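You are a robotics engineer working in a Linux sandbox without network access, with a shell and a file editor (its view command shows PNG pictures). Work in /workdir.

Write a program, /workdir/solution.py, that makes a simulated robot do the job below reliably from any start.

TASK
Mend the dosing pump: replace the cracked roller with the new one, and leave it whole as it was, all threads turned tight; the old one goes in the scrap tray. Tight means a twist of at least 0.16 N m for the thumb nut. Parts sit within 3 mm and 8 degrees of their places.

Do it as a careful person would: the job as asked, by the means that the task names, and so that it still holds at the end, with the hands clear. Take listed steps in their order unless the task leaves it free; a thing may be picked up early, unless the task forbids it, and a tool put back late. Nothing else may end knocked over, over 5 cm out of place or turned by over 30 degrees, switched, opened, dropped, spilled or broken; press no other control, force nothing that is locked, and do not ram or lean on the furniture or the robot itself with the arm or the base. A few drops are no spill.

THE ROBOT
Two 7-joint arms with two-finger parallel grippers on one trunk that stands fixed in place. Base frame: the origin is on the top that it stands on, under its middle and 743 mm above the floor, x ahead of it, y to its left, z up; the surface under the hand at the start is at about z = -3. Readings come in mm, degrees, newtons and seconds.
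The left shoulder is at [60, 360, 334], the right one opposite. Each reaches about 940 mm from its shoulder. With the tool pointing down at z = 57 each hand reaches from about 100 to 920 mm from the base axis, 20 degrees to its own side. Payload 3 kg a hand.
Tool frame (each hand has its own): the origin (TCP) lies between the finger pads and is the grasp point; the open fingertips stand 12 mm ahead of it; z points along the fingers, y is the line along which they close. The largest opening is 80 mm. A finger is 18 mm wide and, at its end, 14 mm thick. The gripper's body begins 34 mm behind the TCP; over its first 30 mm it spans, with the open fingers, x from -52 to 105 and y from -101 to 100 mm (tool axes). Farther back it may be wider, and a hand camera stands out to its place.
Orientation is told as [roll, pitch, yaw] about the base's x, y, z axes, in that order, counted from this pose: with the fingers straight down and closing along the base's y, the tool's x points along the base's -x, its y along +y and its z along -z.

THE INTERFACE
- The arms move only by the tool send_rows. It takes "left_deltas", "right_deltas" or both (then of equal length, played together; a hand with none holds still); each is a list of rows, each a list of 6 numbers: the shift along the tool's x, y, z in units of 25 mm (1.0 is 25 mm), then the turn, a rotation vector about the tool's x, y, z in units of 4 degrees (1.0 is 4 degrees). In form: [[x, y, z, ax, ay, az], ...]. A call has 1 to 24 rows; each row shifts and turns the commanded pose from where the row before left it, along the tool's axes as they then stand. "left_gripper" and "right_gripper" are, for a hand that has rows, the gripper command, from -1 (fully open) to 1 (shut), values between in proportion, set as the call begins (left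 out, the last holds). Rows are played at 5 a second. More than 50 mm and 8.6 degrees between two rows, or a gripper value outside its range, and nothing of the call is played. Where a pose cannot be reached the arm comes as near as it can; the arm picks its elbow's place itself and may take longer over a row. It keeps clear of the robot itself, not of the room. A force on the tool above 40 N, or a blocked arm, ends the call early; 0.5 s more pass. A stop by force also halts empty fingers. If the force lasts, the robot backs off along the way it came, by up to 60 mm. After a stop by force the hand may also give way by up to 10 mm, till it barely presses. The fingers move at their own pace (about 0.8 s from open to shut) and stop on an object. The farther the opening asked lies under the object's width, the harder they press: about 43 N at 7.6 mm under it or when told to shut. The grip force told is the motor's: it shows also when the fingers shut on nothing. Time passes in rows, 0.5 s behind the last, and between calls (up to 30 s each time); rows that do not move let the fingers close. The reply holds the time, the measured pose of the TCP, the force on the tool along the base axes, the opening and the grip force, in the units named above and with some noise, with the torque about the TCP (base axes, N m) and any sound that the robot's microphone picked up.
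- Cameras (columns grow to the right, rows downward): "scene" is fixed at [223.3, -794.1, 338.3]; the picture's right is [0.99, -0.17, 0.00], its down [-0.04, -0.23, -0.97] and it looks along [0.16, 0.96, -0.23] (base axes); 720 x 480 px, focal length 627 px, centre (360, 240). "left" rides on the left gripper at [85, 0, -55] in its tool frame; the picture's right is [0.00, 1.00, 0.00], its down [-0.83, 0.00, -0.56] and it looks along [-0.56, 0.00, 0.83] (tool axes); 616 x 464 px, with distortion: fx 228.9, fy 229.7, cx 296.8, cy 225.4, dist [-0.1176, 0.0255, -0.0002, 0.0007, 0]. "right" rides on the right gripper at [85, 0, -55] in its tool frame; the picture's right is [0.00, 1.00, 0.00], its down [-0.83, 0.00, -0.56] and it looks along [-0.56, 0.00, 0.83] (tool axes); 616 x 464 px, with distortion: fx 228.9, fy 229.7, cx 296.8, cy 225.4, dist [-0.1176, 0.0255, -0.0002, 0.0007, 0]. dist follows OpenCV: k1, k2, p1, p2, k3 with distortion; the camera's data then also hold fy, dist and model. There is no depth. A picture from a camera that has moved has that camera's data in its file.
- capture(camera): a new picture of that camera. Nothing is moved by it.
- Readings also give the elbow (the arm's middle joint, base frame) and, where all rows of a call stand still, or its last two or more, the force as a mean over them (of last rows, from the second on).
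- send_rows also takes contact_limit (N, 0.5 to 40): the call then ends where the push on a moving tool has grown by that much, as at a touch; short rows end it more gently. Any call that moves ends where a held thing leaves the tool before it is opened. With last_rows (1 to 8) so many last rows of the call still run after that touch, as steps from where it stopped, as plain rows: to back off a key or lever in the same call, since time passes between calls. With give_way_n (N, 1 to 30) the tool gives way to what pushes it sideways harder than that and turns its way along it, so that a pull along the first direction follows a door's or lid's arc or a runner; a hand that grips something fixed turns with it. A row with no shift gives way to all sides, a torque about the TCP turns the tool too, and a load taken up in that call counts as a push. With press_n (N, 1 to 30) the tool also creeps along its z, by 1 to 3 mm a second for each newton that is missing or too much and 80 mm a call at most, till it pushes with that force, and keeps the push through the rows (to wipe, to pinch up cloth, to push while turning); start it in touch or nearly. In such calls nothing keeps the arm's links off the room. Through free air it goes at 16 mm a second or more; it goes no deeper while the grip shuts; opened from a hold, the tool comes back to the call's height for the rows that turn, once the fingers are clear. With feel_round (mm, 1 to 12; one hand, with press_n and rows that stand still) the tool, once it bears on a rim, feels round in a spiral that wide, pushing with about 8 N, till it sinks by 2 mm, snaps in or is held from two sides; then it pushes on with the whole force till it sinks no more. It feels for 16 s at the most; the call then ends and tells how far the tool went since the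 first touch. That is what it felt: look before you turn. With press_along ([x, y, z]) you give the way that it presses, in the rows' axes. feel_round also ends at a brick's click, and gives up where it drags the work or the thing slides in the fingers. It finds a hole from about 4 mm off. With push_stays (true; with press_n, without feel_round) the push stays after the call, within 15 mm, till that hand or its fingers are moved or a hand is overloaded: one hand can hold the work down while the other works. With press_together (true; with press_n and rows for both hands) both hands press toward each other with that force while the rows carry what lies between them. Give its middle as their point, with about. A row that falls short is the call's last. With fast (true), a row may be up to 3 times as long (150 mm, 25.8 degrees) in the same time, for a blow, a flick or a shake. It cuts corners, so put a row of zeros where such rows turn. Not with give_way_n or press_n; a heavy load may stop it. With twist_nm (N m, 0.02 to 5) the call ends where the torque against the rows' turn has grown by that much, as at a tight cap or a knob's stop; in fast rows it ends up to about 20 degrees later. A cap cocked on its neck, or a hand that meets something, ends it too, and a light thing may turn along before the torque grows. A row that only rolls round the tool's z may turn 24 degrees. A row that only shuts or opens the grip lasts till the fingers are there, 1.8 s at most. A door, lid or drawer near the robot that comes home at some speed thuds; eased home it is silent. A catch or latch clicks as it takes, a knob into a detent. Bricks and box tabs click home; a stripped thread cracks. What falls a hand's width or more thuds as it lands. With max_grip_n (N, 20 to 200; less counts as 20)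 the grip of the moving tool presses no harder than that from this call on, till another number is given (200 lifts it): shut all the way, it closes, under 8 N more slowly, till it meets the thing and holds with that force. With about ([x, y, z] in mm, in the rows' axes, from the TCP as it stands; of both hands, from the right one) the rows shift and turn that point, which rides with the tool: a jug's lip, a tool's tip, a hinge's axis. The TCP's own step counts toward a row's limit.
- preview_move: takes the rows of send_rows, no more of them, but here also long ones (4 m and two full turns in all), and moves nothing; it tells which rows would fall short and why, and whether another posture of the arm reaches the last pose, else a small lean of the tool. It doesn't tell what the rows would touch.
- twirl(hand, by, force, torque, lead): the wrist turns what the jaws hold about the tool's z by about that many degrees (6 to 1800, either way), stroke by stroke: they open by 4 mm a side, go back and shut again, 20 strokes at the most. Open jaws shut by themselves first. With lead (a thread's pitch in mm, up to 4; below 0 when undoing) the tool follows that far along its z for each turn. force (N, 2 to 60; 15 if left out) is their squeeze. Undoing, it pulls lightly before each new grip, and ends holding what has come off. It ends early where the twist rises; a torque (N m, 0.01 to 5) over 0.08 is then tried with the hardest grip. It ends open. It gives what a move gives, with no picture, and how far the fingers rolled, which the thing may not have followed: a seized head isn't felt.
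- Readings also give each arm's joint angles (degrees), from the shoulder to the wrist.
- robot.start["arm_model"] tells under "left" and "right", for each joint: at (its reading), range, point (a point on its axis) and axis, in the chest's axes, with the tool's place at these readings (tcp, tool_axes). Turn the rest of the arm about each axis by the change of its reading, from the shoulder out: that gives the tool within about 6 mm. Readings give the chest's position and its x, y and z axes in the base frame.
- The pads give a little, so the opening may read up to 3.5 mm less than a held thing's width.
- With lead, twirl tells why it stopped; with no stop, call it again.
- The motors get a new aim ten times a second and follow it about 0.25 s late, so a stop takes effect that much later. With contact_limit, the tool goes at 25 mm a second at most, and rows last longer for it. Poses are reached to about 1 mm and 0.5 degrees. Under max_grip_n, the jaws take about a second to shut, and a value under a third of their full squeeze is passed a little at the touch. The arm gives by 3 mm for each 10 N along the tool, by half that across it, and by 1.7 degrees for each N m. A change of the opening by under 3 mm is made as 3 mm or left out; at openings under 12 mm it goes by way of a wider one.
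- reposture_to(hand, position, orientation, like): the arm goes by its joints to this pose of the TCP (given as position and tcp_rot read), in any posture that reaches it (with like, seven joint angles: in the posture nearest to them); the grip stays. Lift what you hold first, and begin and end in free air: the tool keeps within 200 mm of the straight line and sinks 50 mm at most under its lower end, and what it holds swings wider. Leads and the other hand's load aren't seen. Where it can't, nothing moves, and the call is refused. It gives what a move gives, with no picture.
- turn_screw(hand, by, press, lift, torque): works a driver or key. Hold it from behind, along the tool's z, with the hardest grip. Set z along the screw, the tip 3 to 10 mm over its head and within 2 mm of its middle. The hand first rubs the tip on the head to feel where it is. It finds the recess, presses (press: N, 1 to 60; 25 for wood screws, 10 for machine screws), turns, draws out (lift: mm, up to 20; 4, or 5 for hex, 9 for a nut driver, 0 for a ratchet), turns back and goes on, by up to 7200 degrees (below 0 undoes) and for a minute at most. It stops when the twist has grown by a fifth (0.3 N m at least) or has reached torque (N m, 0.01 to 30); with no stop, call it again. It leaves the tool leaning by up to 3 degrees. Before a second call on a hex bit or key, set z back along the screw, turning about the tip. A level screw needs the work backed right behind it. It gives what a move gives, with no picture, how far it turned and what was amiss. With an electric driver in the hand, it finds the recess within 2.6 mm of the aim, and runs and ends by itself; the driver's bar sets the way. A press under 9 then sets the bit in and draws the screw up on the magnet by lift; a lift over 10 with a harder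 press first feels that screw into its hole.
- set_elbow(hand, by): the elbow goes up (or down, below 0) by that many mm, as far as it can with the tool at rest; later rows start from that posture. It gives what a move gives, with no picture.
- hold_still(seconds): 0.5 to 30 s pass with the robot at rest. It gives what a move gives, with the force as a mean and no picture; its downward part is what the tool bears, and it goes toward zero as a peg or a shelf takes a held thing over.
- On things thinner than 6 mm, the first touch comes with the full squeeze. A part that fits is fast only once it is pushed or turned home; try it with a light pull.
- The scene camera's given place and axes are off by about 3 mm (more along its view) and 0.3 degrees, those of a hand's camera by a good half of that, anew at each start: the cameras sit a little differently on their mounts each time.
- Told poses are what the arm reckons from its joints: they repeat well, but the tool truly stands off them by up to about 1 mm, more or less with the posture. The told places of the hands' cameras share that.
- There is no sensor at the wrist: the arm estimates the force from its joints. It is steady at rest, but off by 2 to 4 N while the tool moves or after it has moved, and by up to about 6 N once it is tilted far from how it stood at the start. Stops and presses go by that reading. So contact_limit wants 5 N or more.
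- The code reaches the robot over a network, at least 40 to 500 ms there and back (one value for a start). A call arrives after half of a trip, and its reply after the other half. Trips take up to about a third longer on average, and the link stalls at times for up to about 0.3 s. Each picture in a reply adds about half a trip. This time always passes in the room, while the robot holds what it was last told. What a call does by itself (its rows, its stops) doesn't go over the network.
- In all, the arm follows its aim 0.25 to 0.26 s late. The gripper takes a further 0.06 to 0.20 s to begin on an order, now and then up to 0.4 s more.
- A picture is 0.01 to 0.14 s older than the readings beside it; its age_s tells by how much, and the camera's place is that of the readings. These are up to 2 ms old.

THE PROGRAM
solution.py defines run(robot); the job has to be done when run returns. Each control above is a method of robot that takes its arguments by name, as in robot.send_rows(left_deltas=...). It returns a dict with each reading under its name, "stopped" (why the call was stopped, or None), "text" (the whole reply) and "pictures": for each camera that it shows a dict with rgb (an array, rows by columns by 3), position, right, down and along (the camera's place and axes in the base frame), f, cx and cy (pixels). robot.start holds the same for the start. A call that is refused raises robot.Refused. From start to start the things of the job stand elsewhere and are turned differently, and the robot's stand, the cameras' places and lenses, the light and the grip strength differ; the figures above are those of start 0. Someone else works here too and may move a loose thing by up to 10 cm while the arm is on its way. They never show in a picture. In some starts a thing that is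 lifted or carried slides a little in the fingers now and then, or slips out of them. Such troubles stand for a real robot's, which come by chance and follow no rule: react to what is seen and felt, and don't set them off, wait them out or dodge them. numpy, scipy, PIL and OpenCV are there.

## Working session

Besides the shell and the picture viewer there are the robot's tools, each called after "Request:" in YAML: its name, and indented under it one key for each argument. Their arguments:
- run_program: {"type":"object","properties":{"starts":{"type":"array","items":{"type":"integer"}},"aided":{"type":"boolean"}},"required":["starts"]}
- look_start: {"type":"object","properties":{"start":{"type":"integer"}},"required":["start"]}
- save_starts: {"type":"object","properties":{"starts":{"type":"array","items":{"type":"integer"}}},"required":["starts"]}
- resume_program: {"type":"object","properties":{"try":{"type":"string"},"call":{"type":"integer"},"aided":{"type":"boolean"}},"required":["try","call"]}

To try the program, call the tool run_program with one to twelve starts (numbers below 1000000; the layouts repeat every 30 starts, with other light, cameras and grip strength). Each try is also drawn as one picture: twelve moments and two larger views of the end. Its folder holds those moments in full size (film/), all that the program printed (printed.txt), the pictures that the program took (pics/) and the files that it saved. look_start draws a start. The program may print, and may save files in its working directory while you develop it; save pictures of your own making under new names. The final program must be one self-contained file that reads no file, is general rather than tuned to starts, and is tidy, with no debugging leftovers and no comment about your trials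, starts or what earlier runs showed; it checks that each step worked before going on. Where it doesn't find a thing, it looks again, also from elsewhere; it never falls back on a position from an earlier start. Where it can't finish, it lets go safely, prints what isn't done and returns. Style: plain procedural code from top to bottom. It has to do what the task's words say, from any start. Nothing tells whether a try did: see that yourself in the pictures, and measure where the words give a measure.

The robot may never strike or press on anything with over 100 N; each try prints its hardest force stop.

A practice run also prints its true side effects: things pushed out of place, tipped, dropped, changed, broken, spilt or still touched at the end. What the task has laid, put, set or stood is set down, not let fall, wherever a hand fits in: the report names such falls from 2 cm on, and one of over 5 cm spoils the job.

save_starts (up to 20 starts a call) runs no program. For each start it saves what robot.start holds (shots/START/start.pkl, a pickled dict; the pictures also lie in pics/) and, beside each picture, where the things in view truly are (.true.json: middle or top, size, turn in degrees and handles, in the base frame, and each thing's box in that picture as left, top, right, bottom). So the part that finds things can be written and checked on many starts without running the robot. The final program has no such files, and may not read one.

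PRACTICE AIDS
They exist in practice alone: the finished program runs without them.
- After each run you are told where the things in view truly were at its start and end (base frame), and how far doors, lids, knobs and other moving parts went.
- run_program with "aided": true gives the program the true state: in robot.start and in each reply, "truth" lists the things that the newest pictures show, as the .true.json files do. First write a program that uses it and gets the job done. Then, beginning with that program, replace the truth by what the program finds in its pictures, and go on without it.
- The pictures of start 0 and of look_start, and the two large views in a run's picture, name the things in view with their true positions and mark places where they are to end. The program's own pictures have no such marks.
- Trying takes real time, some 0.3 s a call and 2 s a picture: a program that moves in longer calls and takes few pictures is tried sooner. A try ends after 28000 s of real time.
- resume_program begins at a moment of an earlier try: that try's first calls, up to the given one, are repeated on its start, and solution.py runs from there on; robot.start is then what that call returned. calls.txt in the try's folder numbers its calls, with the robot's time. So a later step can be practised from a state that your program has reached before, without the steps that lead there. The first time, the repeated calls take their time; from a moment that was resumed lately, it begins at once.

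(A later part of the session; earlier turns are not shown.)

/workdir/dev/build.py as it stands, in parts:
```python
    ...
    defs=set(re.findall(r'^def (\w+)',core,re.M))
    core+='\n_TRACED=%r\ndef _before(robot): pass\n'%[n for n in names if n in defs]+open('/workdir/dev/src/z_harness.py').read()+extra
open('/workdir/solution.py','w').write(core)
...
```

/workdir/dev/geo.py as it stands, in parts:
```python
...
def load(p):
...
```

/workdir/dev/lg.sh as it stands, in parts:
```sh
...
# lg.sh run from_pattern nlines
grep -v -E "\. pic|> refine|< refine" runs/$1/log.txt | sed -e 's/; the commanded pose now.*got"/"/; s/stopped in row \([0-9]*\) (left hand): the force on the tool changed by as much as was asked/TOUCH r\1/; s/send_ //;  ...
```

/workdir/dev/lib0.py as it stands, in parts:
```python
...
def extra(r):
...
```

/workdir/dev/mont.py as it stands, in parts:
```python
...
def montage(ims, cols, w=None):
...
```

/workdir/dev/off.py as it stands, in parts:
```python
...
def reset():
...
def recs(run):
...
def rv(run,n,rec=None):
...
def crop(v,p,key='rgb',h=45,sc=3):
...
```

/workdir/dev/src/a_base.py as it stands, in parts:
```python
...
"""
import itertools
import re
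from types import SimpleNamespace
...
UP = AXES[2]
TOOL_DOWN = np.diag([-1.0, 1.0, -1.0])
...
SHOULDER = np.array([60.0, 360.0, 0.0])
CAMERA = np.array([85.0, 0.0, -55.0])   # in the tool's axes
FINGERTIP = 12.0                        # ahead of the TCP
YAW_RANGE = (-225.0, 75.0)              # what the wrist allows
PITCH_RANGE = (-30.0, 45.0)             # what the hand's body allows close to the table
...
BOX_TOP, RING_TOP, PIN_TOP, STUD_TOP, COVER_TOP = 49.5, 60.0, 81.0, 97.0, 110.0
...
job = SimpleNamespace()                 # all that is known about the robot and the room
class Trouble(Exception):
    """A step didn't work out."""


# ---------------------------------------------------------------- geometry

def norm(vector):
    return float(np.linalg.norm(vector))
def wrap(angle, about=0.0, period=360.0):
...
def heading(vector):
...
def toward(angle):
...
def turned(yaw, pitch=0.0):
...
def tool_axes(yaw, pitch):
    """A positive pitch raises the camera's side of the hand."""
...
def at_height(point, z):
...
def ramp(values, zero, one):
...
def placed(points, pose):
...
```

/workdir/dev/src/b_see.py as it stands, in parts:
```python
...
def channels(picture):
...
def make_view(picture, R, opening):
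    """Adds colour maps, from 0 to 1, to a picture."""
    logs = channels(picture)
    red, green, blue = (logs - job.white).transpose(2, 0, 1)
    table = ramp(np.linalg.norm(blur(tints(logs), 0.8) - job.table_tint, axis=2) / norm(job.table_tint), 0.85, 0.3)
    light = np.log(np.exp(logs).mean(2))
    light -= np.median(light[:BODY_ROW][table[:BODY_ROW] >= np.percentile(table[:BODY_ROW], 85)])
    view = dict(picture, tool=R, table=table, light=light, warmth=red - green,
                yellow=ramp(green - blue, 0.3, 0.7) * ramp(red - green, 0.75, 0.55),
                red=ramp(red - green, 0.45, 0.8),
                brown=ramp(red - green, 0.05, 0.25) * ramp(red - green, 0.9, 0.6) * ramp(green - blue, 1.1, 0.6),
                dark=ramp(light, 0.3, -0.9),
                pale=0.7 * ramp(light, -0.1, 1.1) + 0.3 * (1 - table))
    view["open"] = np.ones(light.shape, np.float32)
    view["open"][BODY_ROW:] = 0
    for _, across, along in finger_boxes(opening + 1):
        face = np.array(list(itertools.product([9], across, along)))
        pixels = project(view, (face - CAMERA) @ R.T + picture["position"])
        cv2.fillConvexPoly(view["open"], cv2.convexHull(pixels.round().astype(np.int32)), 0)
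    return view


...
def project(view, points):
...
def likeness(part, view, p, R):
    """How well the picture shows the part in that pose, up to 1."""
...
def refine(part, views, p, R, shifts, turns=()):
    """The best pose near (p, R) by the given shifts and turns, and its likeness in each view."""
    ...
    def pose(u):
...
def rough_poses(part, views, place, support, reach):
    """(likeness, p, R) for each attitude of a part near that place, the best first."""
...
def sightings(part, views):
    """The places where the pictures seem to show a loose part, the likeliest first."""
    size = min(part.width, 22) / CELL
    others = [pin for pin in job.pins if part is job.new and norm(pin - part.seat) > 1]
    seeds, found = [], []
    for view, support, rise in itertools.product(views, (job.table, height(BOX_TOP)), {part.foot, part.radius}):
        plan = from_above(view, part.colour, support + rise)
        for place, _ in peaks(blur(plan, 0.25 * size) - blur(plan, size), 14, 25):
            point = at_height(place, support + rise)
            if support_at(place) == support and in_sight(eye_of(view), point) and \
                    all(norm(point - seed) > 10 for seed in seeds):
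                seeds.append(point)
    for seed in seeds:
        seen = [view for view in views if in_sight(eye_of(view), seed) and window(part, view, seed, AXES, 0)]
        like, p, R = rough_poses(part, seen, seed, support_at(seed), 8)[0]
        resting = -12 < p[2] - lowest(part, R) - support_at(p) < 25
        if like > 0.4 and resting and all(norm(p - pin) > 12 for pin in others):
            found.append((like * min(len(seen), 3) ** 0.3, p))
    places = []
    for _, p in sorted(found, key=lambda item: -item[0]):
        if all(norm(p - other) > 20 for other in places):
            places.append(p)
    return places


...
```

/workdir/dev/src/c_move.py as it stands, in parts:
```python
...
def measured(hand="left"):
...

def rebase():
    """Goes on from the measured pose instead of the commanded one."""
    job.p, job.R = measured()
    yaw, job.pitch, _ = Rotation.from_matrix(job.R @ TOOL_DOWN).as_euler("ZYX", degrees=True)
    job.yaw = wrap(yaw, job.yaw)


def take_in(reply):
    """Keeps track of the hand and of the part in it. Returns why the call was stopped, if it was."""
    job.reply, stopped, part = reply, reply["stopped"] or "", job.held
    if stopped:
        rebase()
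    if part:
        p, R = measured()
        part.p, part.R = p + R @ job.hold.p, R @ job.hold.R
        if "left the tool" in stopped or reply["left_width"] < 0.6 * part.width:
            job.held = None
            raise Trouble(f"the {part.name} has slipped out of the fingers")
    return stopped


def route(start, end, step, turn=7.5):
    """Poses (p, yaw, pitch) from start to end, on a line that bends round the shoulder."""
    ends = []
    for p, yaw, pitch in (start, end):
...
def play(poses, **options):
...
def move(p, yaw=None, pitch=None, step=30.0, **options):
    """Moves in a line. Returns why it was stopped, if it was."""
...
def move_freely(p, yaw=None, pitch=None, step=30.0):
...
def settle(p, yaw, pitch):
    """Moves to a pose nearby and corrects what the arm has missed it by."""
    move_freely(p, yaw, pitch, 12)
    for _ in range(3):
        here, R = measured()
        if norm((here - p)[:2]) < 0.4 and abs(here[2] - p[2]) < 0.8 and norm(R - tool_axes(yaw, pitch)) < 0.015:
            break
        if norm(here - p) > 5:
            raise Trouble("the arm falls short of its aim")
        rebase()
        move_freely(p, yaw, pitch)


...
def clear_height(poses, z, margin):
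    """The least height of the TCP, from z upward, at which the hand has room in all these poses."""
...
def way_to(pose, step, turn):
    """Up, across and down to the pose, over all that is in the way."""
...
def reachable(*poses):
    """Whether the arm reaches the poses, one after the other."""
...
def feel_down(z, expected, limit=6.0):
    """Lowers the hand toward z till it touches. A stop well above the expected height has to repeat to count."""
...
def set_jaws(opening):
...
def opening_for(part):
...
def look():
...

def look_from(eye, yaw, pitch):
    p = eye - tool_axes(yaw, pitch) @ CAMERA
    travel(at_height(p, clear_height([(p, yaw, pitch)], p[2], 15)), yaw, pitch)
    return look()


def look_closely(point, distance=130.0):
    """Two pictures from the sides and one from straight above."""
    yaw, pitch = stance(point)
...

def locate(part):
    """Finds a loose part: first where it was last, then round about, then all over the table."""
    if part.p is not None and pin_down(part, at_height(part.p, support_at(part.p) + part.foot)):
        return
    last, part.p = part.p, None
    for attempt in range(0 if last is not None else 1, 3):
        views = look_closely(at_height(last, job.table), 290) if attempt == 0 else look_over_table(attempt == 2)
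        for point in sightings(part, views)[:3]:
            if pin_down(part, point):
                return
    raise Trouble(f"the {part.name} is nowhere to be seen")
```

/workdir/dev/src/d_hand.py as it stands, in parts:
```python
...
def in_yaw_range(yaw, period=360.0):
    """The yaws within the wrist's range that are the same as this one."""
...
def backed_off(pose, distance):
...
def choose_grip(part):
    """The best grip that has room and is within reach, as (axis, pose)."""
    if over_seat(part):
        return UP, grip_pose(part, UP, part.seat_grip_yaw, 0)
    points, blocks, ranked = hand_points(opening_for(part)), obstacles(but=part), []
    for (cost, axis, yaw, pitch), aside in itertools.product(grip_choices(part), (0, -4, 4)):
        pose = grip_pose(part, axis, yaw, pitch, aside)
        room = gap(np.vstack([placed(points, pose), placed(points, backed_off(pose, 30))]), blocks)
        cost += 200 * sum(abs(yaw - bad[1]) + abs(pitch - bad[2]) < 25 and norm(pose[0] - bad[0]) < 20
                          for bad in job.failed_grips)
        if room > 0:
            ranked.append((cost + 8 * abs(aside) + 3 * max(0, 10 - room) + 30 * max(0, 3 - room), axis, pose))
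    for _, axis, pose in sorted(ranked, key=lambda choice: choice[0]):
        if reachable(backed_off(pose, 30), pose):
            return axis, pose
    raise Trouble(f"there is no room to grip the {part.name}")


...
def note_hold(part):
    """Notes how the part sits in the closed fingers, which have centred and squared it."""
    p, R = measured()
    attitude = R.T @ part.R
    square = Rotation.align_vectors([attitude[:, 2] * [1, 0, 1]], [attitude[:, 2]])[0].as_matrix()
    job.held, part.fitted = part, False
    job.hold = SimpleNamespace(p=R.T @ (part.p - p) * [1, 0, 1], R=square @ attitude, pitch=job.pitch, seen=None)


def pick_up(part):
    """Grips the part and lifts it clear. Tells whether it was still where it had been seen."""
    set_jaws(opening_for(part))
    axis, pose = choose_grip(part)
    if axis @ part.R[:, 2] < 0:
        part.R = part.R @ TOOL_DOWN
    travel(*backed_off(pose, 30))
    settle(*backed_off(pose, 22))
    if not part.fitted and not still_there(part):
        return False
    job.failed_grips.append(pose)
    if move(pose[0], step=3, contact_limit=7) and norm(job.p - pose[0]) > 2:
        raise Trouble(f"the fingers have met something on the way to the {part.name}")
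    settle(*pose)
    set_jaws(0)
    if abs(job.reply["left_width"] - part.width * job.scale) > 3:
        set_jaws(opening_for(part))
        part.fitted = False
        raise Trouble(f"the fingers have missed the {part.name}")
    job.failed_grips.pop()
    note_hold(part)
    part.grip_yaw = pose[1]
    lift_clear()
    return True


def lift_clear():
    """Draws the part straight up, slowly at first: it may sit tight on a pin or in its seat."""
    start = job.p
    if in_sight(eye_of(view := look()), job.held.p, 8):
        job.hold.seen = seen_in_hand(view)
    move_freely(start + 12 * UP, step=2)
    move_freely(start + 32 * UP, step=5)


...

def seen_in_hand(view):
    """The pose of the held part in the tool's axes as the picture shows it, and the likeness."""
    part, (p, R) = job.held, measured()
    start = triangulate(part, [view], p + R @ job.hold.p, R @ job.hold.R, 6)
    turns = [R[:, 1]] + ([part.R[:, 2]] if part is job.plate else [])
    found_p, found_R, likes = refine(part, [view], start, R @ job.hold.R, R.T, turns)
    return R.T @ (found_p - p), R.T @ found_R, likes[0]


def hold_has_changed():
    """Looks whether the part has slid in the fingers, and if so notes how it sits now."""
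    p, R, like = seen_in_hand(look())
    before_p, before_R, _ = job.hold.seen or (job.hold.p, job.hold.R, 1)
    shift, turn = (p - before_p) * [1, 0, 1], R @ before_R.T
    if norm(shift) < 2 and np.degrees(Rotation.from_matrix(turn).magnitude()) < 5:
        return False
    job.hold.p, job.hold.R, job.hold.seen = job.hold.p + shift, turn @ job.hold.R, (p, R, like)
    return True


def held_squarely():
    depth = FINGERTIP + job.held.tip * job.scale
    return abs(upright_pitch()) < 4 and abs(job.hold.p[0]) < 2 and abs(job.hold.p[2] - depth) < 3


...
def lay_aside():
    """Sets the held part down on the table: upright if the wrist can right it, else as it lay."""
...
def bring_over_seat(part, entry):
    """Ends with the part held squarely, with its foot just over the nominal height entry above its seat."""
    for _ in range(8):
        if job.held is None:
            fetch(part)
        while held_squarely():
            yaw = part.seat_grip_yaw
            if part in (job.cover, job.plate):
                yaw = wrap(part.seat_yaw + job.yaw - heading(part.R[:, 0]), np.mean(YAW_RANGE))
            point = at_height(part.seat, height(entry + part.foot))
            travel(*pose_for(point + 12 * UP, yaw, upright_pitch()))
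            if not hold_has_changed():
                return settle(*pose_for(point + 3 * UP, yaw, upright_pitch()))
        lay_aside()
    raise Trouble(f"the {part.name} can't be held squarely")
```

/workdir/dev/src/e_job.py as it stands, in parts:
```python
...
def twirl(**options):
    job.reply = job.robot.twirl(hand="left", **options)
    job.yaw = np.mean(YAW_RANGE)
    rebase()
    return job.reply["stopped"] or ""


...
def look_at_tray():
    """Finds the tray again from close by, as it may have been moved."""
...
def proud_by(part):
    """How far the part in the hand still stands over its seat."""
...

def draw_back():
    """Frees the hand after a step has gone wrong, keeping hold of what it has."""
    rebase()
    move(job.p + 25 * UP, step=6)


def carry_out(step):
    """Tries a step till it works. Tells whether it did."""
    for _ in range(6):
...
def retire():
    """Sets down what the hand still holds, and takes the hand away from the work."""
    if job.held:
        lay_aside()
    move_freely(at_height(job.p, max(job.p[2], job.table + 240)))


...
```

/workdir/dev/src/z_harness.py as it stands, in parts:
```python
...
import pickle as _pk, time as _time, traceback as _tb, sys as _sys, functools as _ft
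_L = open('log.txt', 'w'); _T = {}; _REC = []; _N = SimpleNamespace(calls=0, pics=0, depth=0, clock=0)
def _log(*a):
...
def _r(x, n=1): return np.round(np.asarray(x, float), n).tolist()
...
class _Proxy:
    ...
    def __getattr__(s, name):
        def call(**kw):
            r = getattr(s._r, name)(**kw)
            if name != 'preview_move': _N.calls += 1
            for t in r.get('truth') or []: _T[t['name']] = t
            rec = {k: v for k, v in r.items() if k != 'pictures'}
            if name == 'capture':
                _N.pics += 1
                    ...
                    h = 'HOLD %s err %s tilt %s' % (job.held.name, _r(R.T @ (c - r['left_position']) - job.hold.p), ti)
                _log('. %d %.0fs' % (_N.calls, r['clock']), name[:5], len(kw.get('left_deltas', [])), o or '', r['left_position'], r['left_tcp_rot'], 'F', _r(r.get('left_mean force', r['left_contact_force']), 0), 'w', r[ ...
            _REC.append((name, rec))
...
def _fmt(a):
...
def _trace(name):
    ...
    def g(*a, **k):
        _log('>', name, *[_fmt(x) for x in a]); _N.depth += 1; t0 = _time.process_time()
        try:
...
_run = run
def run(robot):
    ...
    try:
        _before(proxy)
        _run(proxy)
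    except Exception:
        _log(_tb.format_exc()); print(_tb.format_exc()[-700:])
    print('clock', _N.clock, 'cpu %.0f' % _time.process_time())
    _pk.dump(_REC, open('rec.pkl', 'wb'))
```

```bash
cd /workdir/dev; cat > t14.py <<'E'
import pickle,sys,numpy as np
for d in sys.argv[2:]:
    rec=pickle.load(open(d+'/rec.pkl','rb')); n=0; k=int(sys.argv[1]); print(d); last=-99
    for name,r in rec:
        if name!='preview_move': n+=1
        if 'left_elbow' in r and name!='preview_move' and n-last>=k:
            last=n; print(n,np.round(r['left_position']).astype(int),np.round(r['left_tcp_rot']).astype(int),'q',np.round(r['left_joint angles']).astype(int),'elbow',np.round(r['left_elbow']).astype(int))
E
python t14.py 16 runs/018_start5; python t14.py 30 runs/018_start13;  python t14.py 70 runs/018_start2; python - <<'E'
import pickle
s=pickle.load(open('/workdir/dev/shots/0/start.pkl','rb')); print(s['arm_model']['left'])
E
```

```text
runs/018_start5
1 [503 197 356] [0 0 0] q [ 11 -14   8 131   2  64  18] elbow [ 60 348 660]
18 [320  11 157] [0 0 0] q [ 27  -1  26 150   1  31  53] elbow [105 296 651]
34 [319  12 114] [0 0 0] q [ 27   7  25 150  -7  24  59] elbow [144 278 639]
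51 [404  11 162] [0 0 0] q [ 20   7  24 139  -5  34  49] elbow [154 288 638]
67 [320  11  97] [ 0  0 40] q [ 40  10  13 150  -6  21  98] elbow [150 262 632]
83 [ 292 -124   35] [ 0  0 60] q [ 86  32 -19 127  25  24 106] elbow [102 129 561]
99 [320  12  85] [  0   0 -66] q [ 77  12 -21 149  13  20 -22] elbow [121 228 627]
115 [404  12 132] [0 0 0] q [ 78  12 -32 140  13  30  36] elbow [130 236 628]
131 [ 329 -268  120] [0 0 0] q [ 86  41 -22  95  19  49  56] elbow [111  99 523]
148 [ 379 -331  231] [0 0 0] q [ 78  48 -21  64  16  71  58] elbow [149  86 488]
164 [522  51 343] [ 0 20  0] q [ 66  15 -40  99  18  88  22] elbow [166 252 623]
181 [542 330 344] [ 0 20  0] q [ 63   2 -60 113   2  86   2] elbow [147 348 649]
197 [290  30 346] [ 0 20  0] q [ 96 -26 -43 135   0  75  58] elbow [125 436 645]
214 [580  -4 344] [ 0 20  0] q [164 -63 -91  74 -46 106  62] elbow [354 360 476]
230 [440 258 126] [0 0 0] q [ 97 -76 -91 150 -83  77  66] elbow [181 653 411]
246 [582  -1 344] [ 0 20  0] q [164 -63 -91  74 -46 106  62] elbow [354 361 476]
262 [443 195 127] [0 0 0] q [110 -75 -92 146 -83  77  74] elbow [241 619 415]
279 [ 379 -335   84] [1 0 0] q [ 84  63 -30  64  30  62  53] elbow [134  53 416]
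295 [398 118  65] [  0  12 -15] q [ 79  20 -40 144  31  36  -4] elbow [145 204 608]
311 [300  14 126] [ 0  0 -6] q [132  10 -73 152  22  27  34] elbow [ 65 248 641]
328 [446 126  72] [ 0  7 -8] q [ 144  -37 -119  138  -50   41   57] elbow [282 434 562]
344 [302  13 124] [ 0  0 -6] q [ 153  -18 -104  150  -37   31   76] elbow [202 343 628]
360 [303  14 119] [ 0  1 -6] q [ 149  -32 -101  148  -54   40   86] elbow [259 386 592]
377 [444 113  74] [ 0  6 -7] q [ 139  -45 -114  137  -60   47   65] elbow [297 464 533]
393 [300  14 106] [ 0  0 -6] q [ 153  -30 -106  148  -55   36   88] elbow [254 369 596]
410 [386  14 127] [0 0 0] q [ 150  -35 -108  138  -53   43   83] elbow [274 392 578]
427 [ 292 -103   78] [0 0 0] q [164 -99 -94 127 -99  92 110] elbow [382 368 281]
443 [291 -38  78] [0 0 0] q [153 -86 -98 137 -93  82 111] elbow [379 429 344]
459 [206 -38  60] [  0   0 -66] q [ 160  -82 -102  143  -94   76   56] elbow [383 395 364]
475 [ 290 -101   78] [0 0 0] q [164 -97 -94 127 -98  91 111] elbow [383 369 288]
runs/018_start13
1 [499 451 340] [0 0 0] q [-10 -18  -2 136  -1  61 -11] elbow [ 43 359 660]
31 [358 134 114] [0 0 0] q [  6  -2  32 161   3  21  36] elbow [115 310 652]
61 [358 134  97] [ 0  0 60] q [ 21   2  16 161  -2  17  99] elbow [137 306 647]
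91 [358 134  85] [  0   0 -63] q [ 58   5 -20 160   6  15 -30] elbow [139 285 642]
121 [ 380 -148  123] [0 0 0] q [ 70  26 -13 116   9  38  52] elbow [148 166 581]
151 [217 103  38] [0 0 0] q [ 58  10   1 171   5  -1  55] elbow [130 242 630]
181 [342 135  71] [ 0 -1 -4] q [ 66   7 -23 163  15  10  24] elbow [137 269 638]
211 [342 135  71] [0 0 0] q [ 64   7 -22 162  14  12  28] elbow [138 269 638]
241 [335   9  68] [  0   5 -10] q [ 71  17 -17 144  21  25  25] elbow [137 209 613]
272 [424  58 135] [ 0  8 -9] q [ 52  10 -13 138  10  40  22] elbow [157 265 631]
302 [358 135 106] [0 0 0] q [ 69   0 -32 161  -1  19  38] elbow [126 309 650]
332 [404 281  67] [  0   0 -30] q [  9   7   3 164  -3  10 -15] elbow [177 337 638]
runs/018_start2
1 [519 235 364] [0 0 0] q [  8 -14   7 129   2  65  14] elbow [ 62 349 660]
71 [ 279 -112    9] [ 0  0 60] q [ 85  34 -16 129  27  20 106] elbow [104 120 551]
142 [479   4 136] [0 0 0] q [ 69  20 -28 127  16  36  29] elbow [159 208 606]
213 [ 190 -136   15] [ 0  0 -8] q [ 82  31  -6 132   9  18  60] elbow [ 99 131 563]
283 [292  26 105] [ 0  0 -6] q [ 73   5 -17 155   4  21  46] elbow [114 268 643]
353 [ 279 -110   23] [ 0  0 60] q [ 84  31 -16 130  23  22 109] elbow [108 131 562]
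423 [ 290 -126   34] [   0   15 -120] q [ 69  32  -2 121 -18  38 -37] elbow [148 138 557]
493 [ 296 -117    8] [   0    0 -120] q [ 56  34   6 128 -11  19 -48] elbow [188 153 552]
563 [309  25 117] [0 0 0] q [ 59   4  -6 153   1  23  52] elbow [119 277 644]
633 [394 -59  78] [0 0 0] q [ 67  24 -14 130  13  27  42] elbow [158 181 589]
703 [ 296 -114   77] [   0    0 -120] q [ 52  23  11 131 -10  26 -50] elbow [171 193 592]
{'at': [2.07, -24.22, 4.66, 136.13, 2.02, 67.95, 5.5], 'range': [[-164.0, 164.0], [-99.0, 99.0], [-164.0, 164.0], [6.0, 174.0], [-164.0, 164.0], [-33.0, 179.0], [-209.0, 119.0]], 'point': [[60.0, 360.0, 0.0], [60.0, 360.0, 0.0], [-69.6, 364.7, 288.2], [5.1, 355.3, 322.0], [390.0, 314.8, 254.8], [390.0, 314.8, 254.8], [477.7, 306.4, 147.9]], 'axis': [[0.0, 0.0, -1.0], [0.0362, 0.9993, 0.0], [0.41, -0.0148, -0.912], [0.1102, 0.9934, 0.0334], [-0.9231, 0.0898, 0.374], [0.0971, 0.9953, 0.0007], [-0.0016, -0.0005, 1.0]], 'slides': [False, False, False, False, False, False, False], 'tcp': [477.9, 306.4, 47.9], 'tool_axes': [[-1.0, 0.0013, -0.0016], [0.0013, 1.0, 0.0006], [0.0016, 0.0005, -1.0]]}
```

```bash
cd /workdir/dev; cat > t13.py <<'E'
exec(open('off.py').read())
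import re
ims=[];b=[]
run='runs/018_start5'; rec=recs(run)
L=open(run+'/log.txt').read().split('\n')
ns=[int(re.search(r'pic (\d+)',l)[1]) for l in L[205:220] if '. pic' in l]; print(ns)
for run,ns in ((run,ns),('runs/018_start13',(24,26))):
  rec=recs(run)
  for n in ns:
    reset(); v=rv(run,n,rec); p=np.array(v['truth']['cracked roller']['centre'])
    ims.append(crop(v,p,h=40,sc=3)); b.append(crop(v,p,'brown',h=40,sc=3))
    lg=channels(v)-job.white; u=project(v,p+[5,5,10])[0].astype(int); w=project(v,p+[-22,0,-8])[0].astype(int)
    print(np.round(np.diff(-lg[u[1],u[0]]),2),np.round(v['light'][u[1],u[0]],2),np.round(np.diff(-lg[w[1],w[0]]),2),np.round(v['light'][w[1],w[0]],2))
cv2.imwrite('m.png',montage(ims+b,len(ims)))
E
python t13.py; head -12 runs/018_start0/calls.txt; grep -c preview runs/018_start0/calls.txt
```

```text
[24, 25, 26]
[0.36 0.25] 0.34 [0.27 0.85] 0.53
[0.36 0.25] 0.23 [0.26 0.7 ] 0.48
[0.36 0.25] 0.22 [0.25 0.69] 0.52
[0.36 0.45] 0.29 [0.27 1.66] 0.54
[0.34 0.41] 0.18 [0.26 1.21] 0.56
1 5.5 s send_rows
2 7.1 s send_rows
3 8.4 s send_rows
4 8.8 s capture
5 11.1 s send_rows
6 11.5 s capture
7 13.8 s send_rows
8 14.2 s capture
9 16.4 s send_rows
10 16.8 s capture
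11 19.9 s send_rows
12 22.0 s send_rows
14
```

View /workdir/dev/m.png

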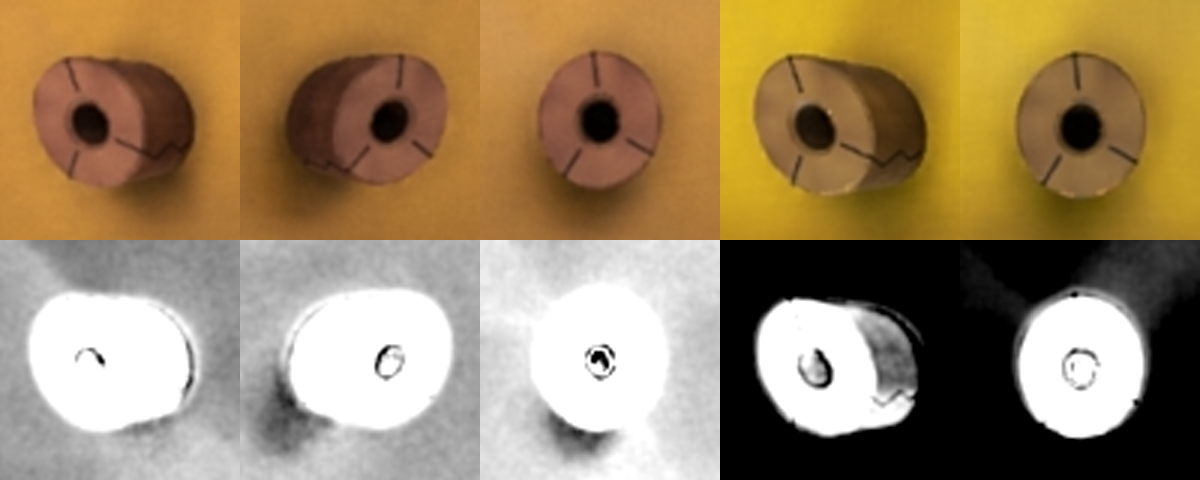

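```bash
cd /workdir/dev; cat > ed.py <<'E'
def sub(f,a,b):
    s=open('/workdir/dev/src/'+f).read(); assert s.count(a)==1,(f,a,s.count(a)); open('/workdir/dev/src/'+f,'w').write(s.replace(a,b))
def setf(f,name,new):
    import re
    s=open('/workdir/dev/src/'+f).read()
    m=re.search(r'^def %s\(.*?(?=^def |^# ----|^class |\Z)'%name,s,re.M|re.S); assert m,name
    tail='\n\n\n' if m.end()<len(s) else '\n'
    open('/workdir/dev/src/'+f,'w').write(s[:m.start()]+(new.strip('\n')+tail if new.strip() else '')+s[m.end():])
E
python - <<'E'
exec(open('ed.py').read())
sub('b_see.py','''brown=ramp(red - green, 0.05, 0.25) * ramp(red - green, 0.9, 0.6) * ramp(green - blue, 1.1, 0.6),''','''brown=ramp(red - green, 0.05, 0.25) * ramp(red - green, 0.9, 0.6)
                * ramp(green - blue - 1.4 * (red - green), 0.35, 0.05),''')
sub('z_harness.py',"_N = SimpleNamespace(calls=0,","_SNAP = []; _N = SimpleNamespace(all=0, calls=0,")
sub('z_harness.py',"            if name != 'preview_move': _N.calls += 1\n","            _N.all += 1\n            if name != 'preview_move': _N.calls += 1\n")
sub('z_harness.py',"        _log('>', name, *[_fmt(x) for x in a]);","""        tag = ''
        if _N.depth == 0 or name in ('push_home', 'pick_up', 'lay_aside', 'locate'):
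            st = {k: v for k, v in job.__dict__.items() if k not in ('robot', 'reply')}
            _SNAP.append((_N.all, name, _pk.dumps(st))); tag = '@%d' % _N.all
        _log('>', name, *[_fmt(x) for x in a], tag);""")
sub('z_harness.py',"        _run(proxy)\n","        _resumed(proxy) if _resumed else _run(proxy)\n")
sub('z_harness.py',"    _pk.dump(_REC, open('rec.pkl', 'wb'))","    _pk.dump(_REC, open('rec.pkl', 'wb')); _pk.dump(_SNAP, open('snap.pkl', 'wb'))\n_resumed = None\n")
sub('z_harness.py',"'F', _r(","'q', _r(r['left_joint angles'], 0)[:3] if abs(r['left_joint angles'][2]) > 40 else '', 'F', _r(")
E
cat > resume.py <<'E'
# resume.py run call bodyfile : builds a debug solution that restores the job state and runs the body
import sys,pickle,base64,zlib,subprocess
run,call,body=sys.argv[1],int(sys.argv[2]),sys.argv[3]
snap=[s for s in pickle.load(open(f'/workdir/dev/runs/{run}/snap.pkl','rb')) if s[0]==call][-1]
code='''
import base64, zlib
def _resumed(robot):
    job.__dict__.update(_pk.loads(zlib.decompress(base64.b64decode(%r))))
    job.robot = robot; job.reply = robot.hold_still(seconds=0.5)
'''%base64.b64encode(zlib.compress(snap[2])).decode()+''.join('    '+l for l in open(body))
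open('/tmp/extra.py','w').write(code)
subprocess.run(['python','/workdir/dev/build.py','debug','/tmp/extra.py'],check=True); print(snap[:2])
E
```

```text
(no output)
```

```bash
cd /workdir/dev; python - <<'E'
exec(open('ed.py').read())
sub('a_base.py','YAW_RANGE = (-225.0, 75.0) ','YAW_RANGE = (-200.0, 40.0) ')
sub('a_base.py','''    """A step didn't work out."""
''','''    """A step didn't work out."""


class OutOfReach(Trouble):
    """The arm has fallen short of a pose."""
''')
setf('c_move.py','rebase','''
def rebase():
    """Goes on from the measured pose instead of the commanded one."""
    job.p, job.R = measured()
    yaw, job.pitch, _ = Rotation.from_matrix(job.R @ TOOL_DOWN).as_euler("ZYX", degrees=True)
    job.yaw = wrap(yaw, job.reply["left_joint angles"][6] + heading(job.p - SHOULDER))
''')
setf('c_move.py','take_in','''
def take_in(reply):
    """Keeps track of the hand and of the part in it. Returns why the call was stopped, if it was."""
    job.reply, stopped, part = reply, reply["stopped"] or "", job.held
    short = "out of reach" in reply["text"]
    if stopped or short:
        rebase()
    if part:
        p, R = measured()
        part.p, part.R = p + R @ job.hold.p, R @ job.hold.R
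        if "left the tool" in stopped or reply["left_width"] < 0.6 * part.width:
            job.held = None
            raise Trouble(f"the {part.name} has slipped out of the fingers")
    if short:
        raise OutOfReach("the arm falls short of its aim")
    return stopped
''')
setf('c_move.py','travel','''
def follow(legs):
    for leg in legs:
        if play(leg):
            raise Trouble("the arm has met something on its way")


def straighten_arm():
    """The arm's spare joint drifts as it moves about. This untwists it, high over the table."""
    follow(way_to((np.array([330.0, 30.0, 350.0]), 0, 0), 35, 7.5))
    take_in(job.robot.reposture_to(hand="left", position=job.p.tolist(), orientation=[0, 0, 0],
                                   like=[50, -10, 0, 130, 0, 60, 50]))
    rebase()


def travel(p, yaw, pitch):
    if abs(job.reply["left_joint angles"][2]) > 40 and not job.held:
        straighten_arm()
    follow(way_to((p, yaw, pitch), 22 if job.held else 35, 7.5))
''')
setf('c_move.py','look_from','''
def look_from(eye, yaw, pitch):
    """A picture with the camera as near to that place as there is room and reach for."""
    p = eye - tool_axes(yaw, pitch) @ CAMERA
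    with contextlib.suppress(OutOfReach):
        travel(at_height(p, clear_height([(p, yaw, pitch)], p[2], 15)), yaw, pitch)
    return look()
''')
sub('a_base.py','import itertools\n','import contextlib\nimport itertools\n')
sub('c_move.py','''        if norm(here - p) > 5:
            raise Trouble("the arm falls short of its aim")
''','''        if norm(here - p) > 5:
            raise Trouble("the arm is held off its aim")
''')
sub('b_see.py','''        like, p, R = rough_poses(part, seen, seed''','''        if not seen:
            continue
        like, p, R = rough_poses(part, seen, seed''')
sub('e_job.py','''    job.reply = job.robot.twirl(hand="left", **options)
    job.yaw = np.mean(YAW_RANGE)
''','''    job.reply = job.robot.twirl(hand="left", **options)
''')
setf('d_hand.py','seen_in_hand','''
def seen_in_hand(view):
    """How much deeper the picture shows the held part along the tool than it is thought to sit, and how tilted."""
    part, R = job.held, measured()[1]
    start = max((part.p + shift * R[:, 2] for shift in range(-4, 13)), key=lambda p: likeness(part, view, p, part.R))
    p, attitude, _ = refine(part, [view], start, part.R, R.T[1:], [R[:, 1]])
    return np.array([(p - part.p) @ R[:, 2], Rotation.from_matrix(attitude @ part.R.T).as_rotvec(degrees=True) @ R[:, 1]])
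''')
setf('d_hand.py','hold_has_changed','''
def hold_has_changed():
    """Looks whether the part has slid in the fingers, and if so notes how it sits now."""
    shift, turn = seen_in_hand(look()) - job.hold.bias
    if abs(shift) > 1.8:
        job.hold.p = job.hold.p + shift * UP
    if abs(turn) > 9:
        job.hold.R = turned(0, turn) @ job.hold.R
    take_in(job.reply)
    return abs(shift) > 1.8 or abs(turn) > 9
''')
sub('d_hand.py','job.hold.seen = seen_in_hand(view)','job.hold.bias = seen_in_hand(view)')
sub('d_hand.py','pitch=job.pitch, seen=None)','pitch=job.pitch, bias=0)\n    part.p, part.R = p + R @ job.hold.p, R @ job.hold.R')
sub('d_hand.py','abs(job.hold.p[2] - depth) < 3','-2.5 < job.hold.p[2] - depth < 5.5')
sub('d_hand.py','''    travel(*backed_off(pose, 30))
    settle(*backed_off(pose, 22))
    if not part''','''    travel(*backed_off(pose, 42))
    settle(*backed_off(pose, 34))
    if not part''')
sub('d_hand.py','''    if move(pose[0], step=3, contact_limit=7) and''','''    if move(pose[0], step=4, contact_limit=7) and''')
sub('d_hand.py','reachable(backed_off(pose, 30), pose)','reachable(backed_off(pose, 42), pose)')
sub('d_hand.py','placed(points, backed_off(pose, 30))','placed(points, backed_off(pose, 42))')
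sub('d_hand.py','''                yaw = wrap(part.seat_yaw + job.yaw - heading(part.R[:, 0]), np.mean(YAW_RANGE))
''','''                yaw = wrap(part.seat_yaw + job.yaw - heading(part.R[:, 0]), np.mean(YAW_RANGE))
                yaw = min(in_yaw_range(yaw, 120), key=lambda other: abs(other - yaw))
''')
sub('d_hand.py','''            locate(part)
        if pick_up''','''            locate(part)
            if norm(part.p - job.tray.p) < 130:
                look_at_tray()
        if pick_up''')
setf('e_job.py','draw_back','''
def draw_back():
    """Frees the hand after a step has gone wrong."""
    rebase()
    move(job.p + 30 * UP, step=5)
    if job.held:
        lay_aside()
''')
sub('e_job.py','''    if job.held:
        lay_aside()
    move_freely(at_h''','''    move_freely(at_h''')
sub('e_job.py','''"""Sets down what the hand still holds, and takes the hand away from the work."""''','''"""Takes the hand away from the work."""''')
E
cat > /tmp/x.py <<'E'
def fit_new_roller():
    bring_over_seat(job.new, PIN_TOP)
    push_home(job.new, 15)
def push_home(part, n):
    raise SystemError
_trace('push_home')
E
python build.py debug /tmp/x.py
```

```text
(no output)
```

Request:
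run_program:
  starts: [0,13,5]
  aided: true

```text
start 0: the program ran to its end; ended at 482 s after 184 calls; force stops 0; side effects: dp roller0 is still touched; picture: runs/019_start0/film.png
truly, at the start (base frame, mm): new roller middle [164.0, 62.0, 8.0], turned -17.0 degrees; pump roller middle [370.0, 84.0, 61.0], turned -94.0 degrees; pump roller middle [373.0, 116.0, 61.0], turned -94.0 degrees; rotor plate middle [358.0, 101.0, 79.0], turned -94.0 degrees; thumb nut middle [362.0, 101.0, 93.0], turned -94.0 degrees; pump cover middle [362.0, 101.0, 86.0], turned -94.0 degrees; cracked roller middle [344.0, 102.0, 61.0], turned -94.0 degrees; scrap top [341.0, -178.0, 1.0], turned -97.0 degrees; leaflet middle [631.0, 137.0, 132.0], turned -78.0 degrees; scrap tray middle [341.0, -178.0, 10.0], turned -97.0 degrees
truly, at the end (base frame, mm): new roller middle [344.0, 102.0, 92.0], turned -21.0 degrees; pump roller middle [370.0, 84.0, 61.0], turned -94.0 degrees; pump roller middle [373.0, 116.0, 61.0], turned -94.0 degrees; rotor plate middle [361.0, -56.0, 5.0], turned -94.0 degrees; thumb nut middle [285.0, -16.0, 5.0], turned 165.0 degrees; pump cover middle [423.0, 249.0, 36.0], turned -124.0 degrees; cracked roller middle [346.0, -179.0, 12.0], turned -98.0 degrees; scrap top [341.0, -178.0, 1.0], turned -97.0 degrees; leaflet middle [631.0, 137.0, 132.0], turned -78.0 degrees; scrap tray middle [341.0, -178.0, 10.0], turned -97.0 degrees
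Traceback (most recent call last):
  File "solution.py", line 1464, in run
    _resumed(proxy) if _resumed else _run(proxy)
                                     ~~~~^^^^^^^
  File "solution.py", line 1375, in run
    while steps and carry_out(steps[0][1]):
                    ~~~~~~~~~^^^^^^^^^^^^^
  File "solution.py", line 1344, in carry_out
    step()
    ~~~~^^
  File "solution.py", line 1473, in fit_new_roller
    push_home(job.new, 15)
    ~~~~~~~~~^^^^^^^^^^^^^
  File "solution.py", line 1445, in g
    out = f(*a, **k)
  File "solution.py", line 1475, in push_home
    raise SystemError
SystemError

clock 481.9 cpu 8

start 13: the program ran to its end; ended at 395 s after 199 calls; force stops 0; side effects: dp roller0 is still touched; picture: runs/019_start13/film.png
truly, at the start (base frame, mm): new roller middle [216.0, 103.0, 7.0], turned 57.0 degrees; pump roller middle [366.0, 118.0, 57.0], turned -93.0 degrees; pump roller middle [367.0, 149.0, 57.0], turned -93.0 degrees; rotor plate middle [353.0, 134.0, 75.0], turned -93.0 degrees; thumb nut middle [358.0, 134.0, 88.0], turned -93.0 degrees; pump cover middle [358.0, 134.0, 81.0], turned -93.0 degrees; cracked roller middle [340.0, 135.0, 57.0], turned -93.0 degrees; scrap top [342.0, -146.0, 0.0], turned -96.0 degrees; leaflet middle [696.0, 114.0, 126.0], turned -94.0 degrees; scrap tray middle [342.0, -146.0, 10.0], turned -96.0 degrees
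truly, at the end (base frame, mm): new roller middle [339.0, 134.0, 88.0], turned 53.0 degrees; pump roller middle [366.0, 118.0, 57.0], turned -93.0 degrees; pump roller middle [367.0, 149.0, 57.0], turned -93.0 degrees; rotor plate middle [355.0, -18.0, 4.0], turned -93.0 degrees; thumb nut middle [279.0, 22.0, 4.0], turned 165.0 degrees; pump cover middle [407.0, 281.0, 34.0], turned -123.0 degrees; cracked roller middle [346.0, -146.0, 11.0], turned -89.0 degrees; scrap top [342.0, -146.0, 0.0], turned -96.0 degrees; scrap tray middle [342.0, -146.0, 10.0], turned -96.0 degrees; leaflet middle [696.0, 114.0, 126.0], turned -94.0 degrees
Traceback (most recent call last):
  File "solution.py", line 1464, in run
    _resumed(proxy) if _resumed else _run(proxy)
                                     ~~~~^^^^^^^
  File "solution.py", line 1375, in run
    while steps and carry_out(steps[0][1]):
                    ~~~~~~~~~^^^^^^^^^^^^^
  File "solution.py", line 1344, in carry_out
    step()
    ~~~~^^
  File "solution.py", line 1473, in fit_new_roller
    push_home(job.new, 15)
    ~~~~~~~~~^^^^^^^^^^^^^
  File "solution.py", line 1445, in g
    out = f(*a, **k)
  File "solution.py", line 1475, in push_home
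    raise SystemError
SystemError

clock 395.1 cpu 10

start 5: the program ran to its end; ended at 420 s after 177 calls; force stops 0; side effects: dp roller0 is still touched; picture: runs/019_start5/film.png
truly, at the start (base frame, mm): new roller middle [329.0, 138.0, 7.0], turned -149.0 degrees; pump roller middle [327.0, -4.0, 57.0], turned -96.0 degrees; pump roller middle [330.0, 26.0, 57.0], turned -96.0 degrees; rotor plate middle [315.0, 12.0, 75.0], turned -96.0 degrees; thumb nut middle [320.0, 12.0, 88.0], turned -96.0 degrees; pump cover middle [320.0, 12.0, 81.0], turned -96.0 degrees; cracked roller middle [302.0, 14.0, 57.0], turned -96.0 degrees; scrap top [289.0, -266.0, 1.0], turned -99.0 degrees; leaflet middle [533.0, -97.0, 130.0], turned -100.0 degrees; scrap tray middle [289.0, -266.0, 10.0], turned -99.0 degrees
truly, at the end (base frame, mm): new roller middle [302.0, 13.0, 87.0], turned -111.0 degrees; pump roller middle [327.0, -4.0, 57.0], turned -96.0 degrees; pump roller middle [330.0, 26.0, 57.0], turned -96.0 degrees; rotor plate middle [209.0, -150.0, 4.0], turned -96.0 degrees; thumb nut middle [304.0, -133.0, 4.0], turned 135.0 degrees; pump cover middle [201.0, 20.0, 34.0], turned -126.0 degrees; cracked roller middle [294.0, -264.0, 11.0], turned -90.0 degrees; scrap top [289.0, -266.0, 1.0], turned -99.0 degrees; leaflet middle [533.0, -97.0, 130.0], turned -100.0 degrees; scrap tray middle [289.0, -266.0, 10.0], turned -99.0 degrees
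Traceback (most recent call last):
  File "solution.py", line 1464, in run
    _resumed(proxy) if _resumed else _run(proxy)
                                     ~~~~^^^^^^^
  File "solution.py", line 1375, in run
    while steps and carry_out(steps[0][1]):
                    ~~~~~~~~~^^^^^^^^^^^^^
  File "solution.py", line 1344, in carry_out
    step()
    ~~~~^^
  File "solution.py", line 1473, in fit_new_roller
    push_home(job.new, 15)
    ~~~~~~~~~^^^^^^^^^^^^^
  File "solution.py", line 1445, in g
    out = f(*a, **k)
  File "solution.py", line 1475, in push_home
    raise SystemError
SystemError

clock 420.3 cpu 8
```

```bash
cd /workdir/dev; ls runs | tail -4; for s in 0 13 5; do grep -E "push_home|TROUBLE|nut_rise [0-9N]|twirl|repos|seen_in_hand \[|hold_has_changed [TF]|< bring" runs/019_start$s/log.txt | sed -e 's/  */ /g' -e "s/{'hand.*}//" | cut -c1-210; echo; done
```

```text
018_start5
019_start0
019_start13
019_start5
 < seen_in_hand [-0.2, 3.7] 
 . 67 178s twirl 0  [362.7, 100.5, 102.7] [-0.6, -0.4, 50.5] q F [-1.0, 0.0, 2.0] w 45.1 ['fingers rolled: -950.0', 'strokes: 6'] 
 < nut_rise 3.69 
 . 70 241s twirl 0  [362.5, 99.9, 104.3] [-0.6, -0.1, 50.3] q F [2.0, -0.0, -0.0] w 44.1 ['fingers rolled: -720.0', 'strokes: 5'] 
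 < nut_rise 5.91 
 . 76 309s twirl 0  [362.8, 100.3, 107.2] [-0.1, 0.2, 50.5] q F [-1.0, -2.0, 0.0] w 44.1 ['fingers rolled: -720.0', 'strokes: 5'] 
 < nut_rise 8.69 
 . 79 329s twirl 0  [362.5, 100.4, 112.8] [-0.2, 0.1, 50.2] q F [-0.0, -1.0, -2.0] w 28.1 ['fingers rolled: -180.0', 'strokes: 2', 'stopped: it has come off its thread and is still held'] 
 < seen_in_hand [0.2, 1.1] 
 < seen_in_hand [-1.1, -1.1] 
 < seen_in_hand [-2.2, -7.9] 
 < hold_has_changed False 
< bring_over_seat None EST new roller [344.8, 101.5, 91.6] err [0.8, -0.5, -0.4] truetilt 0
> push_home new roller 15 @184
 push_home(job.new, 15)
 File "solution.py", line 1475, in push_home

 < seen_in_hand [0.2, -2.4] 
 . 70 145s twirl 0  [358.0, 134.3, 96.4] [-0.6, -0.3, 59.6] q F [-1.0, 0.0, 1.0] w 42.7 ['fingers rolled: -780.0', 'strokes: 5'] 
 < nut_rise 3.41 
 . 75 221s twirl 0  [357.5, 133.6, 100.1] [-0.4, -0.2, 59.3] q F [-1.0, 0.0, 2.0] w 41.8 ['fingers rolled: -900.0', 'strokes: 6'] 
 < nut_rise 6.40 
 . 81 271s twirl 0  [357.8, 134.0, 106.5] [-0.1, 0.0, 59.1] q F [-0.0, -0.0, 1.0] w 26.9 ['fingers rolled: -540.0', 'strokes: 4', 'stopped: it has come off its thread and is still held'] 
 < seen_in_hand [-0.2, 0.3] 
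 < seen_in_hand [-0.9, -0.0] 
 < seen_in_hand [-1.2, -2.6] 
 < hold_has_changed False 
< bring_over_seat None EST new roller [340.3, 135.0, 86.9] err [1.3, 0.0, -1.1] truetilt 0
> push_home new roller 15 @199
 push_home(job.new, 15)
 File "solution.py", line 1475, in push_home

 < seen_in_hand [0.1, -0.5] 
 . 61 162s twirl 0  [319.8, 12.5, 96.1] [-0.3, -0.2, 40.5] q F [-0.0, 0.0, 2.0] w 42.7 ['fingers rolled: -940.0', 'strokes: 6'] 
 < nut_rise 3.91 
 . 64 241s twirl 0  [319.1, 11.4, 100.7] [0.6, 0.2, 41.2] q F [-0.0, -1.0, 0.0] w 41.6 ['fingers rolled: -900.0', 'strokes: 6'] 
 < nut_rise 6.81 
 . 67 274s twirl 0  [319.8, 12.2, 107.0] [0.1, -0.3, 41.4] q F [0.0, 1.0, -0.0] w 26.6 ['fingers rolled: -360.0', 'strokes: 3', 'stopped: it has come off its thread and is still held'] 
 < seen_in_hand [0.7, 0.0] 
 < seen_in_hand [-0.4, -1.7] 
 < seen_in_hand [-2.1, 2.7] 
 < hold_has_changed False 
< bring_over_seat None EST new roller [302.4, 13.2, 86.6] err [0.4, 0.2, -0.4] truetilt 0
> push_home new roller 15 @177
 push_home(job.new, 15)
 File "solution.py", line 1475, in push_home
```

```bash
cd /workdir/dev; cat > /tmp/body.py <<'E'
part=job.new; take_in(job.reply)
top=job.p.copy(); yaw=job.yaw; home=job.p[2]-proud_by(part)
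inward=toward(heading(job.pump-part.seat)); side=np.cross(UP,inward)
def tr():
    t=_T['new roller']; return t['centre'],t['tilt']
for dr,dt,pitch in [(-2.5,0,0),(-1.5,0,0),(-0.7,0,0),(0,0,0),(1,0,0),(-1,1.2,0),(-1,-1.2,0),(0,0,-3),(0,0,3),(1,0,0)]:
    settle(top+dr*inward+dt*side,yaw,pitch)
    feel_down(home-3,home,8)
    print(dr,dt,pitch,'proud %.1f'%proud_by(part),tr(),_r(job.p),_r(job.reply['left_contact_force'],0))
    last=job.p.copy()
    if (dr,pitch)==(1,0) and job.reply['clock']>460: break
    move(at_height(job.p,top[2]),step=4)
set_jaws(opening_for(part)+0*setattr(job,'held',None).__sizeof__())
print('let go',tr())
take_in(robot.hold_still(seconds=1)); look(); print('later',tr())
E
python resume.py 019_start13 199 /tmp/body.py
```

```text
(199, 'push_home')
```

Request:
resume_program:
  try: "019_start13"
  call: 199
  aided: true

```text
start 13: the program ran to its end; ended at 474 s after 58 calls; force stops 0; side effects: none; picture: runs/020_start13/film.png
truly, at the start (base frame, mm): new roller middle [216.0, 103.0, 7.0], turned 57.0 degrees; pump roller middle [366.0, 118.0, 57.0], turned -93.0 degrees; pump roller middle [367.0, 149.0, 57.0], turned -93.0 degrees; rotor plate middle [353.0, 134.0, 75.0], turned -93.0 degrees; thumb nut middle [358.0, 134.0, 88.0], turned -93.0 degrees; pump cover middle [358.0, 134.0, 81.0], turned -93.0 degrees; cracked roller middle [340.0, 135.0, 57.0], turned -93.0 degrees; scrap top [342.0, -146.0, 0.0], turned -96.0 degrees; leaflet middle [696.0, 114.0, 126.0], turned -94.0 degrees; scrap tray middle [342.0, -146.0, 10.0], turned -96.0 degrees
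truly, at the end (base frame, mm): new roller middle [340.0, 135.0, 57.0], turned 51.0 degrees; pump roller middle [366.0, 118.0, 57.0], turned -93.0 degrees; pump roller middle [367.0, 149.0, 57.0], turned -93.0 degrees; rotor plate middle [355.0, -18.0, 4.0], turned -93.0 degrees; thumb nut middle [279.0, 22.0, 4.0], turned 165.0 degrees; pump cover middle [407.0, 281.0, 34.0], turned -123.0 degrees; cracked roller middle [346.0, -146.0, 11.0], turned -89.0 degrees; scrap top [342.0, -146.0, 0.0], turned -96.0 degrees; scrap tray middle [342.0, -146.0, 10.0], turned -96.0 degrees; leaflet middle [696.0, 114.0, 126.0], turned -94.0 degrees
-2.5 0 0 proud 24.4 ([336.0, 135.0, 83.0], 0) [337.2, 135.5, 92.1] [0.0, -1.0, 4.0]
-1.5 0 0 proud 23.1 ([339.0, 134.0, 81.0], 1) [339.6, 134.7, 90.8] [1.0, 1.0, 3.0]
-0.7 0 0 proud -0.8 ([340.0, 135.0, 58.0], 0) [340.3, 135.3, 66.9] [0.0, -0.0, 3.0]
0 0 0 proud -1.1 ([340.0, 135.0, 57.0], 1) [340.5, 135.2, 66.6] [-0.0, -1.0, 1.0]
1 0 0 proud -1.2 ([340.0, 135.0, 58.0], 0) [341.1, 134.9, 66.5] [-1.0, -0.0, 3.0]
-1 1.2 0 proud -0.9 ([340.0, 135.0, 58.0], 1) [340.3, 135.4, 66.8] [4.0, -2.0, 1.0]
-1 -1.2 0 proud 23.1 ([339.0, 134.0, 82.0], 2) [339.3, 134.4, 90.8] [1.0, 2.0, 4.0]
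0 0 -3 proud -0.5 ([340.0, 135.0, 58.0], 2) [340.2, 134.9, 67.1] [0.0, 0.0, 4.0]
0 0 3 proud 24.1 ([338.0, 134.0, 83.0], 4) [339.5, 134.5, 91.8] [-1.0, 1.0, 2.0]
1 0 0 proud -1.1 ([340.0, 135.0, 58.0], 1) [341.0, 134.6, 66.6] [-1.0, -1.0, 3.0]
let go ([340.0, 135.0, 57.0], 0)
later ([340.0, 135.0, 57.0], 0)
clock 474.1 cpu 1
```

```bash
cd /workdir/dev; cat > /tmp/body.py <<'E'
part=job.new; take_in(job.reply)
top=job.p.copy(); yaw=job.yaw; home=job.p[2]-proud_by(part)
inward=toward(heading(job.pump-part.seat)); side=np.cross(UP,inward)
def tr():
    t=_T['new roller']; return t['centre'],t['tilt']
n=0
for dr,dt,pitch in [(1.7,0,0),(2.2,0,0),(2.6,0,0),(2.0,1,0),(2.0,-1,0),(1.5,0,2),(2.2,0,0),(2.6,0,0),(3,0,0),(2.2,0,2),(2.2,0,2),(2.6,0,2)]:
    settle(top+dr*inward+dt*side,yaw,pitch)
    feel_down(home-3,home,8)
    print(dr,dt,pitch,'proud %.1f'%proud_by(part),tr(),_r(job.p),_r(job.reply['left_contact_force'],0))
    if 3<proud_by(part)<12:
        n+=1
        if n%2:
            job.held=None; set_jaws(opening_for(part)); look(); print('  let go',tr())
            z=job.p[2]; settle(at_height(top+inward,home),yaw,0); set_jaws(0); job.held=part; take_in(job.reply); print('  regrip',tr())
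        else:
            move(job.p+2*UP-1.5*inward); feel_down(home-3,home,8); print('  outward proud %.1f'%proud_by(part),tr(),_r(job.p))
    move(at_height(job.p,top[2]),step=4)
E
python resume.py 019_start13 199 /tmp/body.py
```

```text
(199, 'push_home')
```

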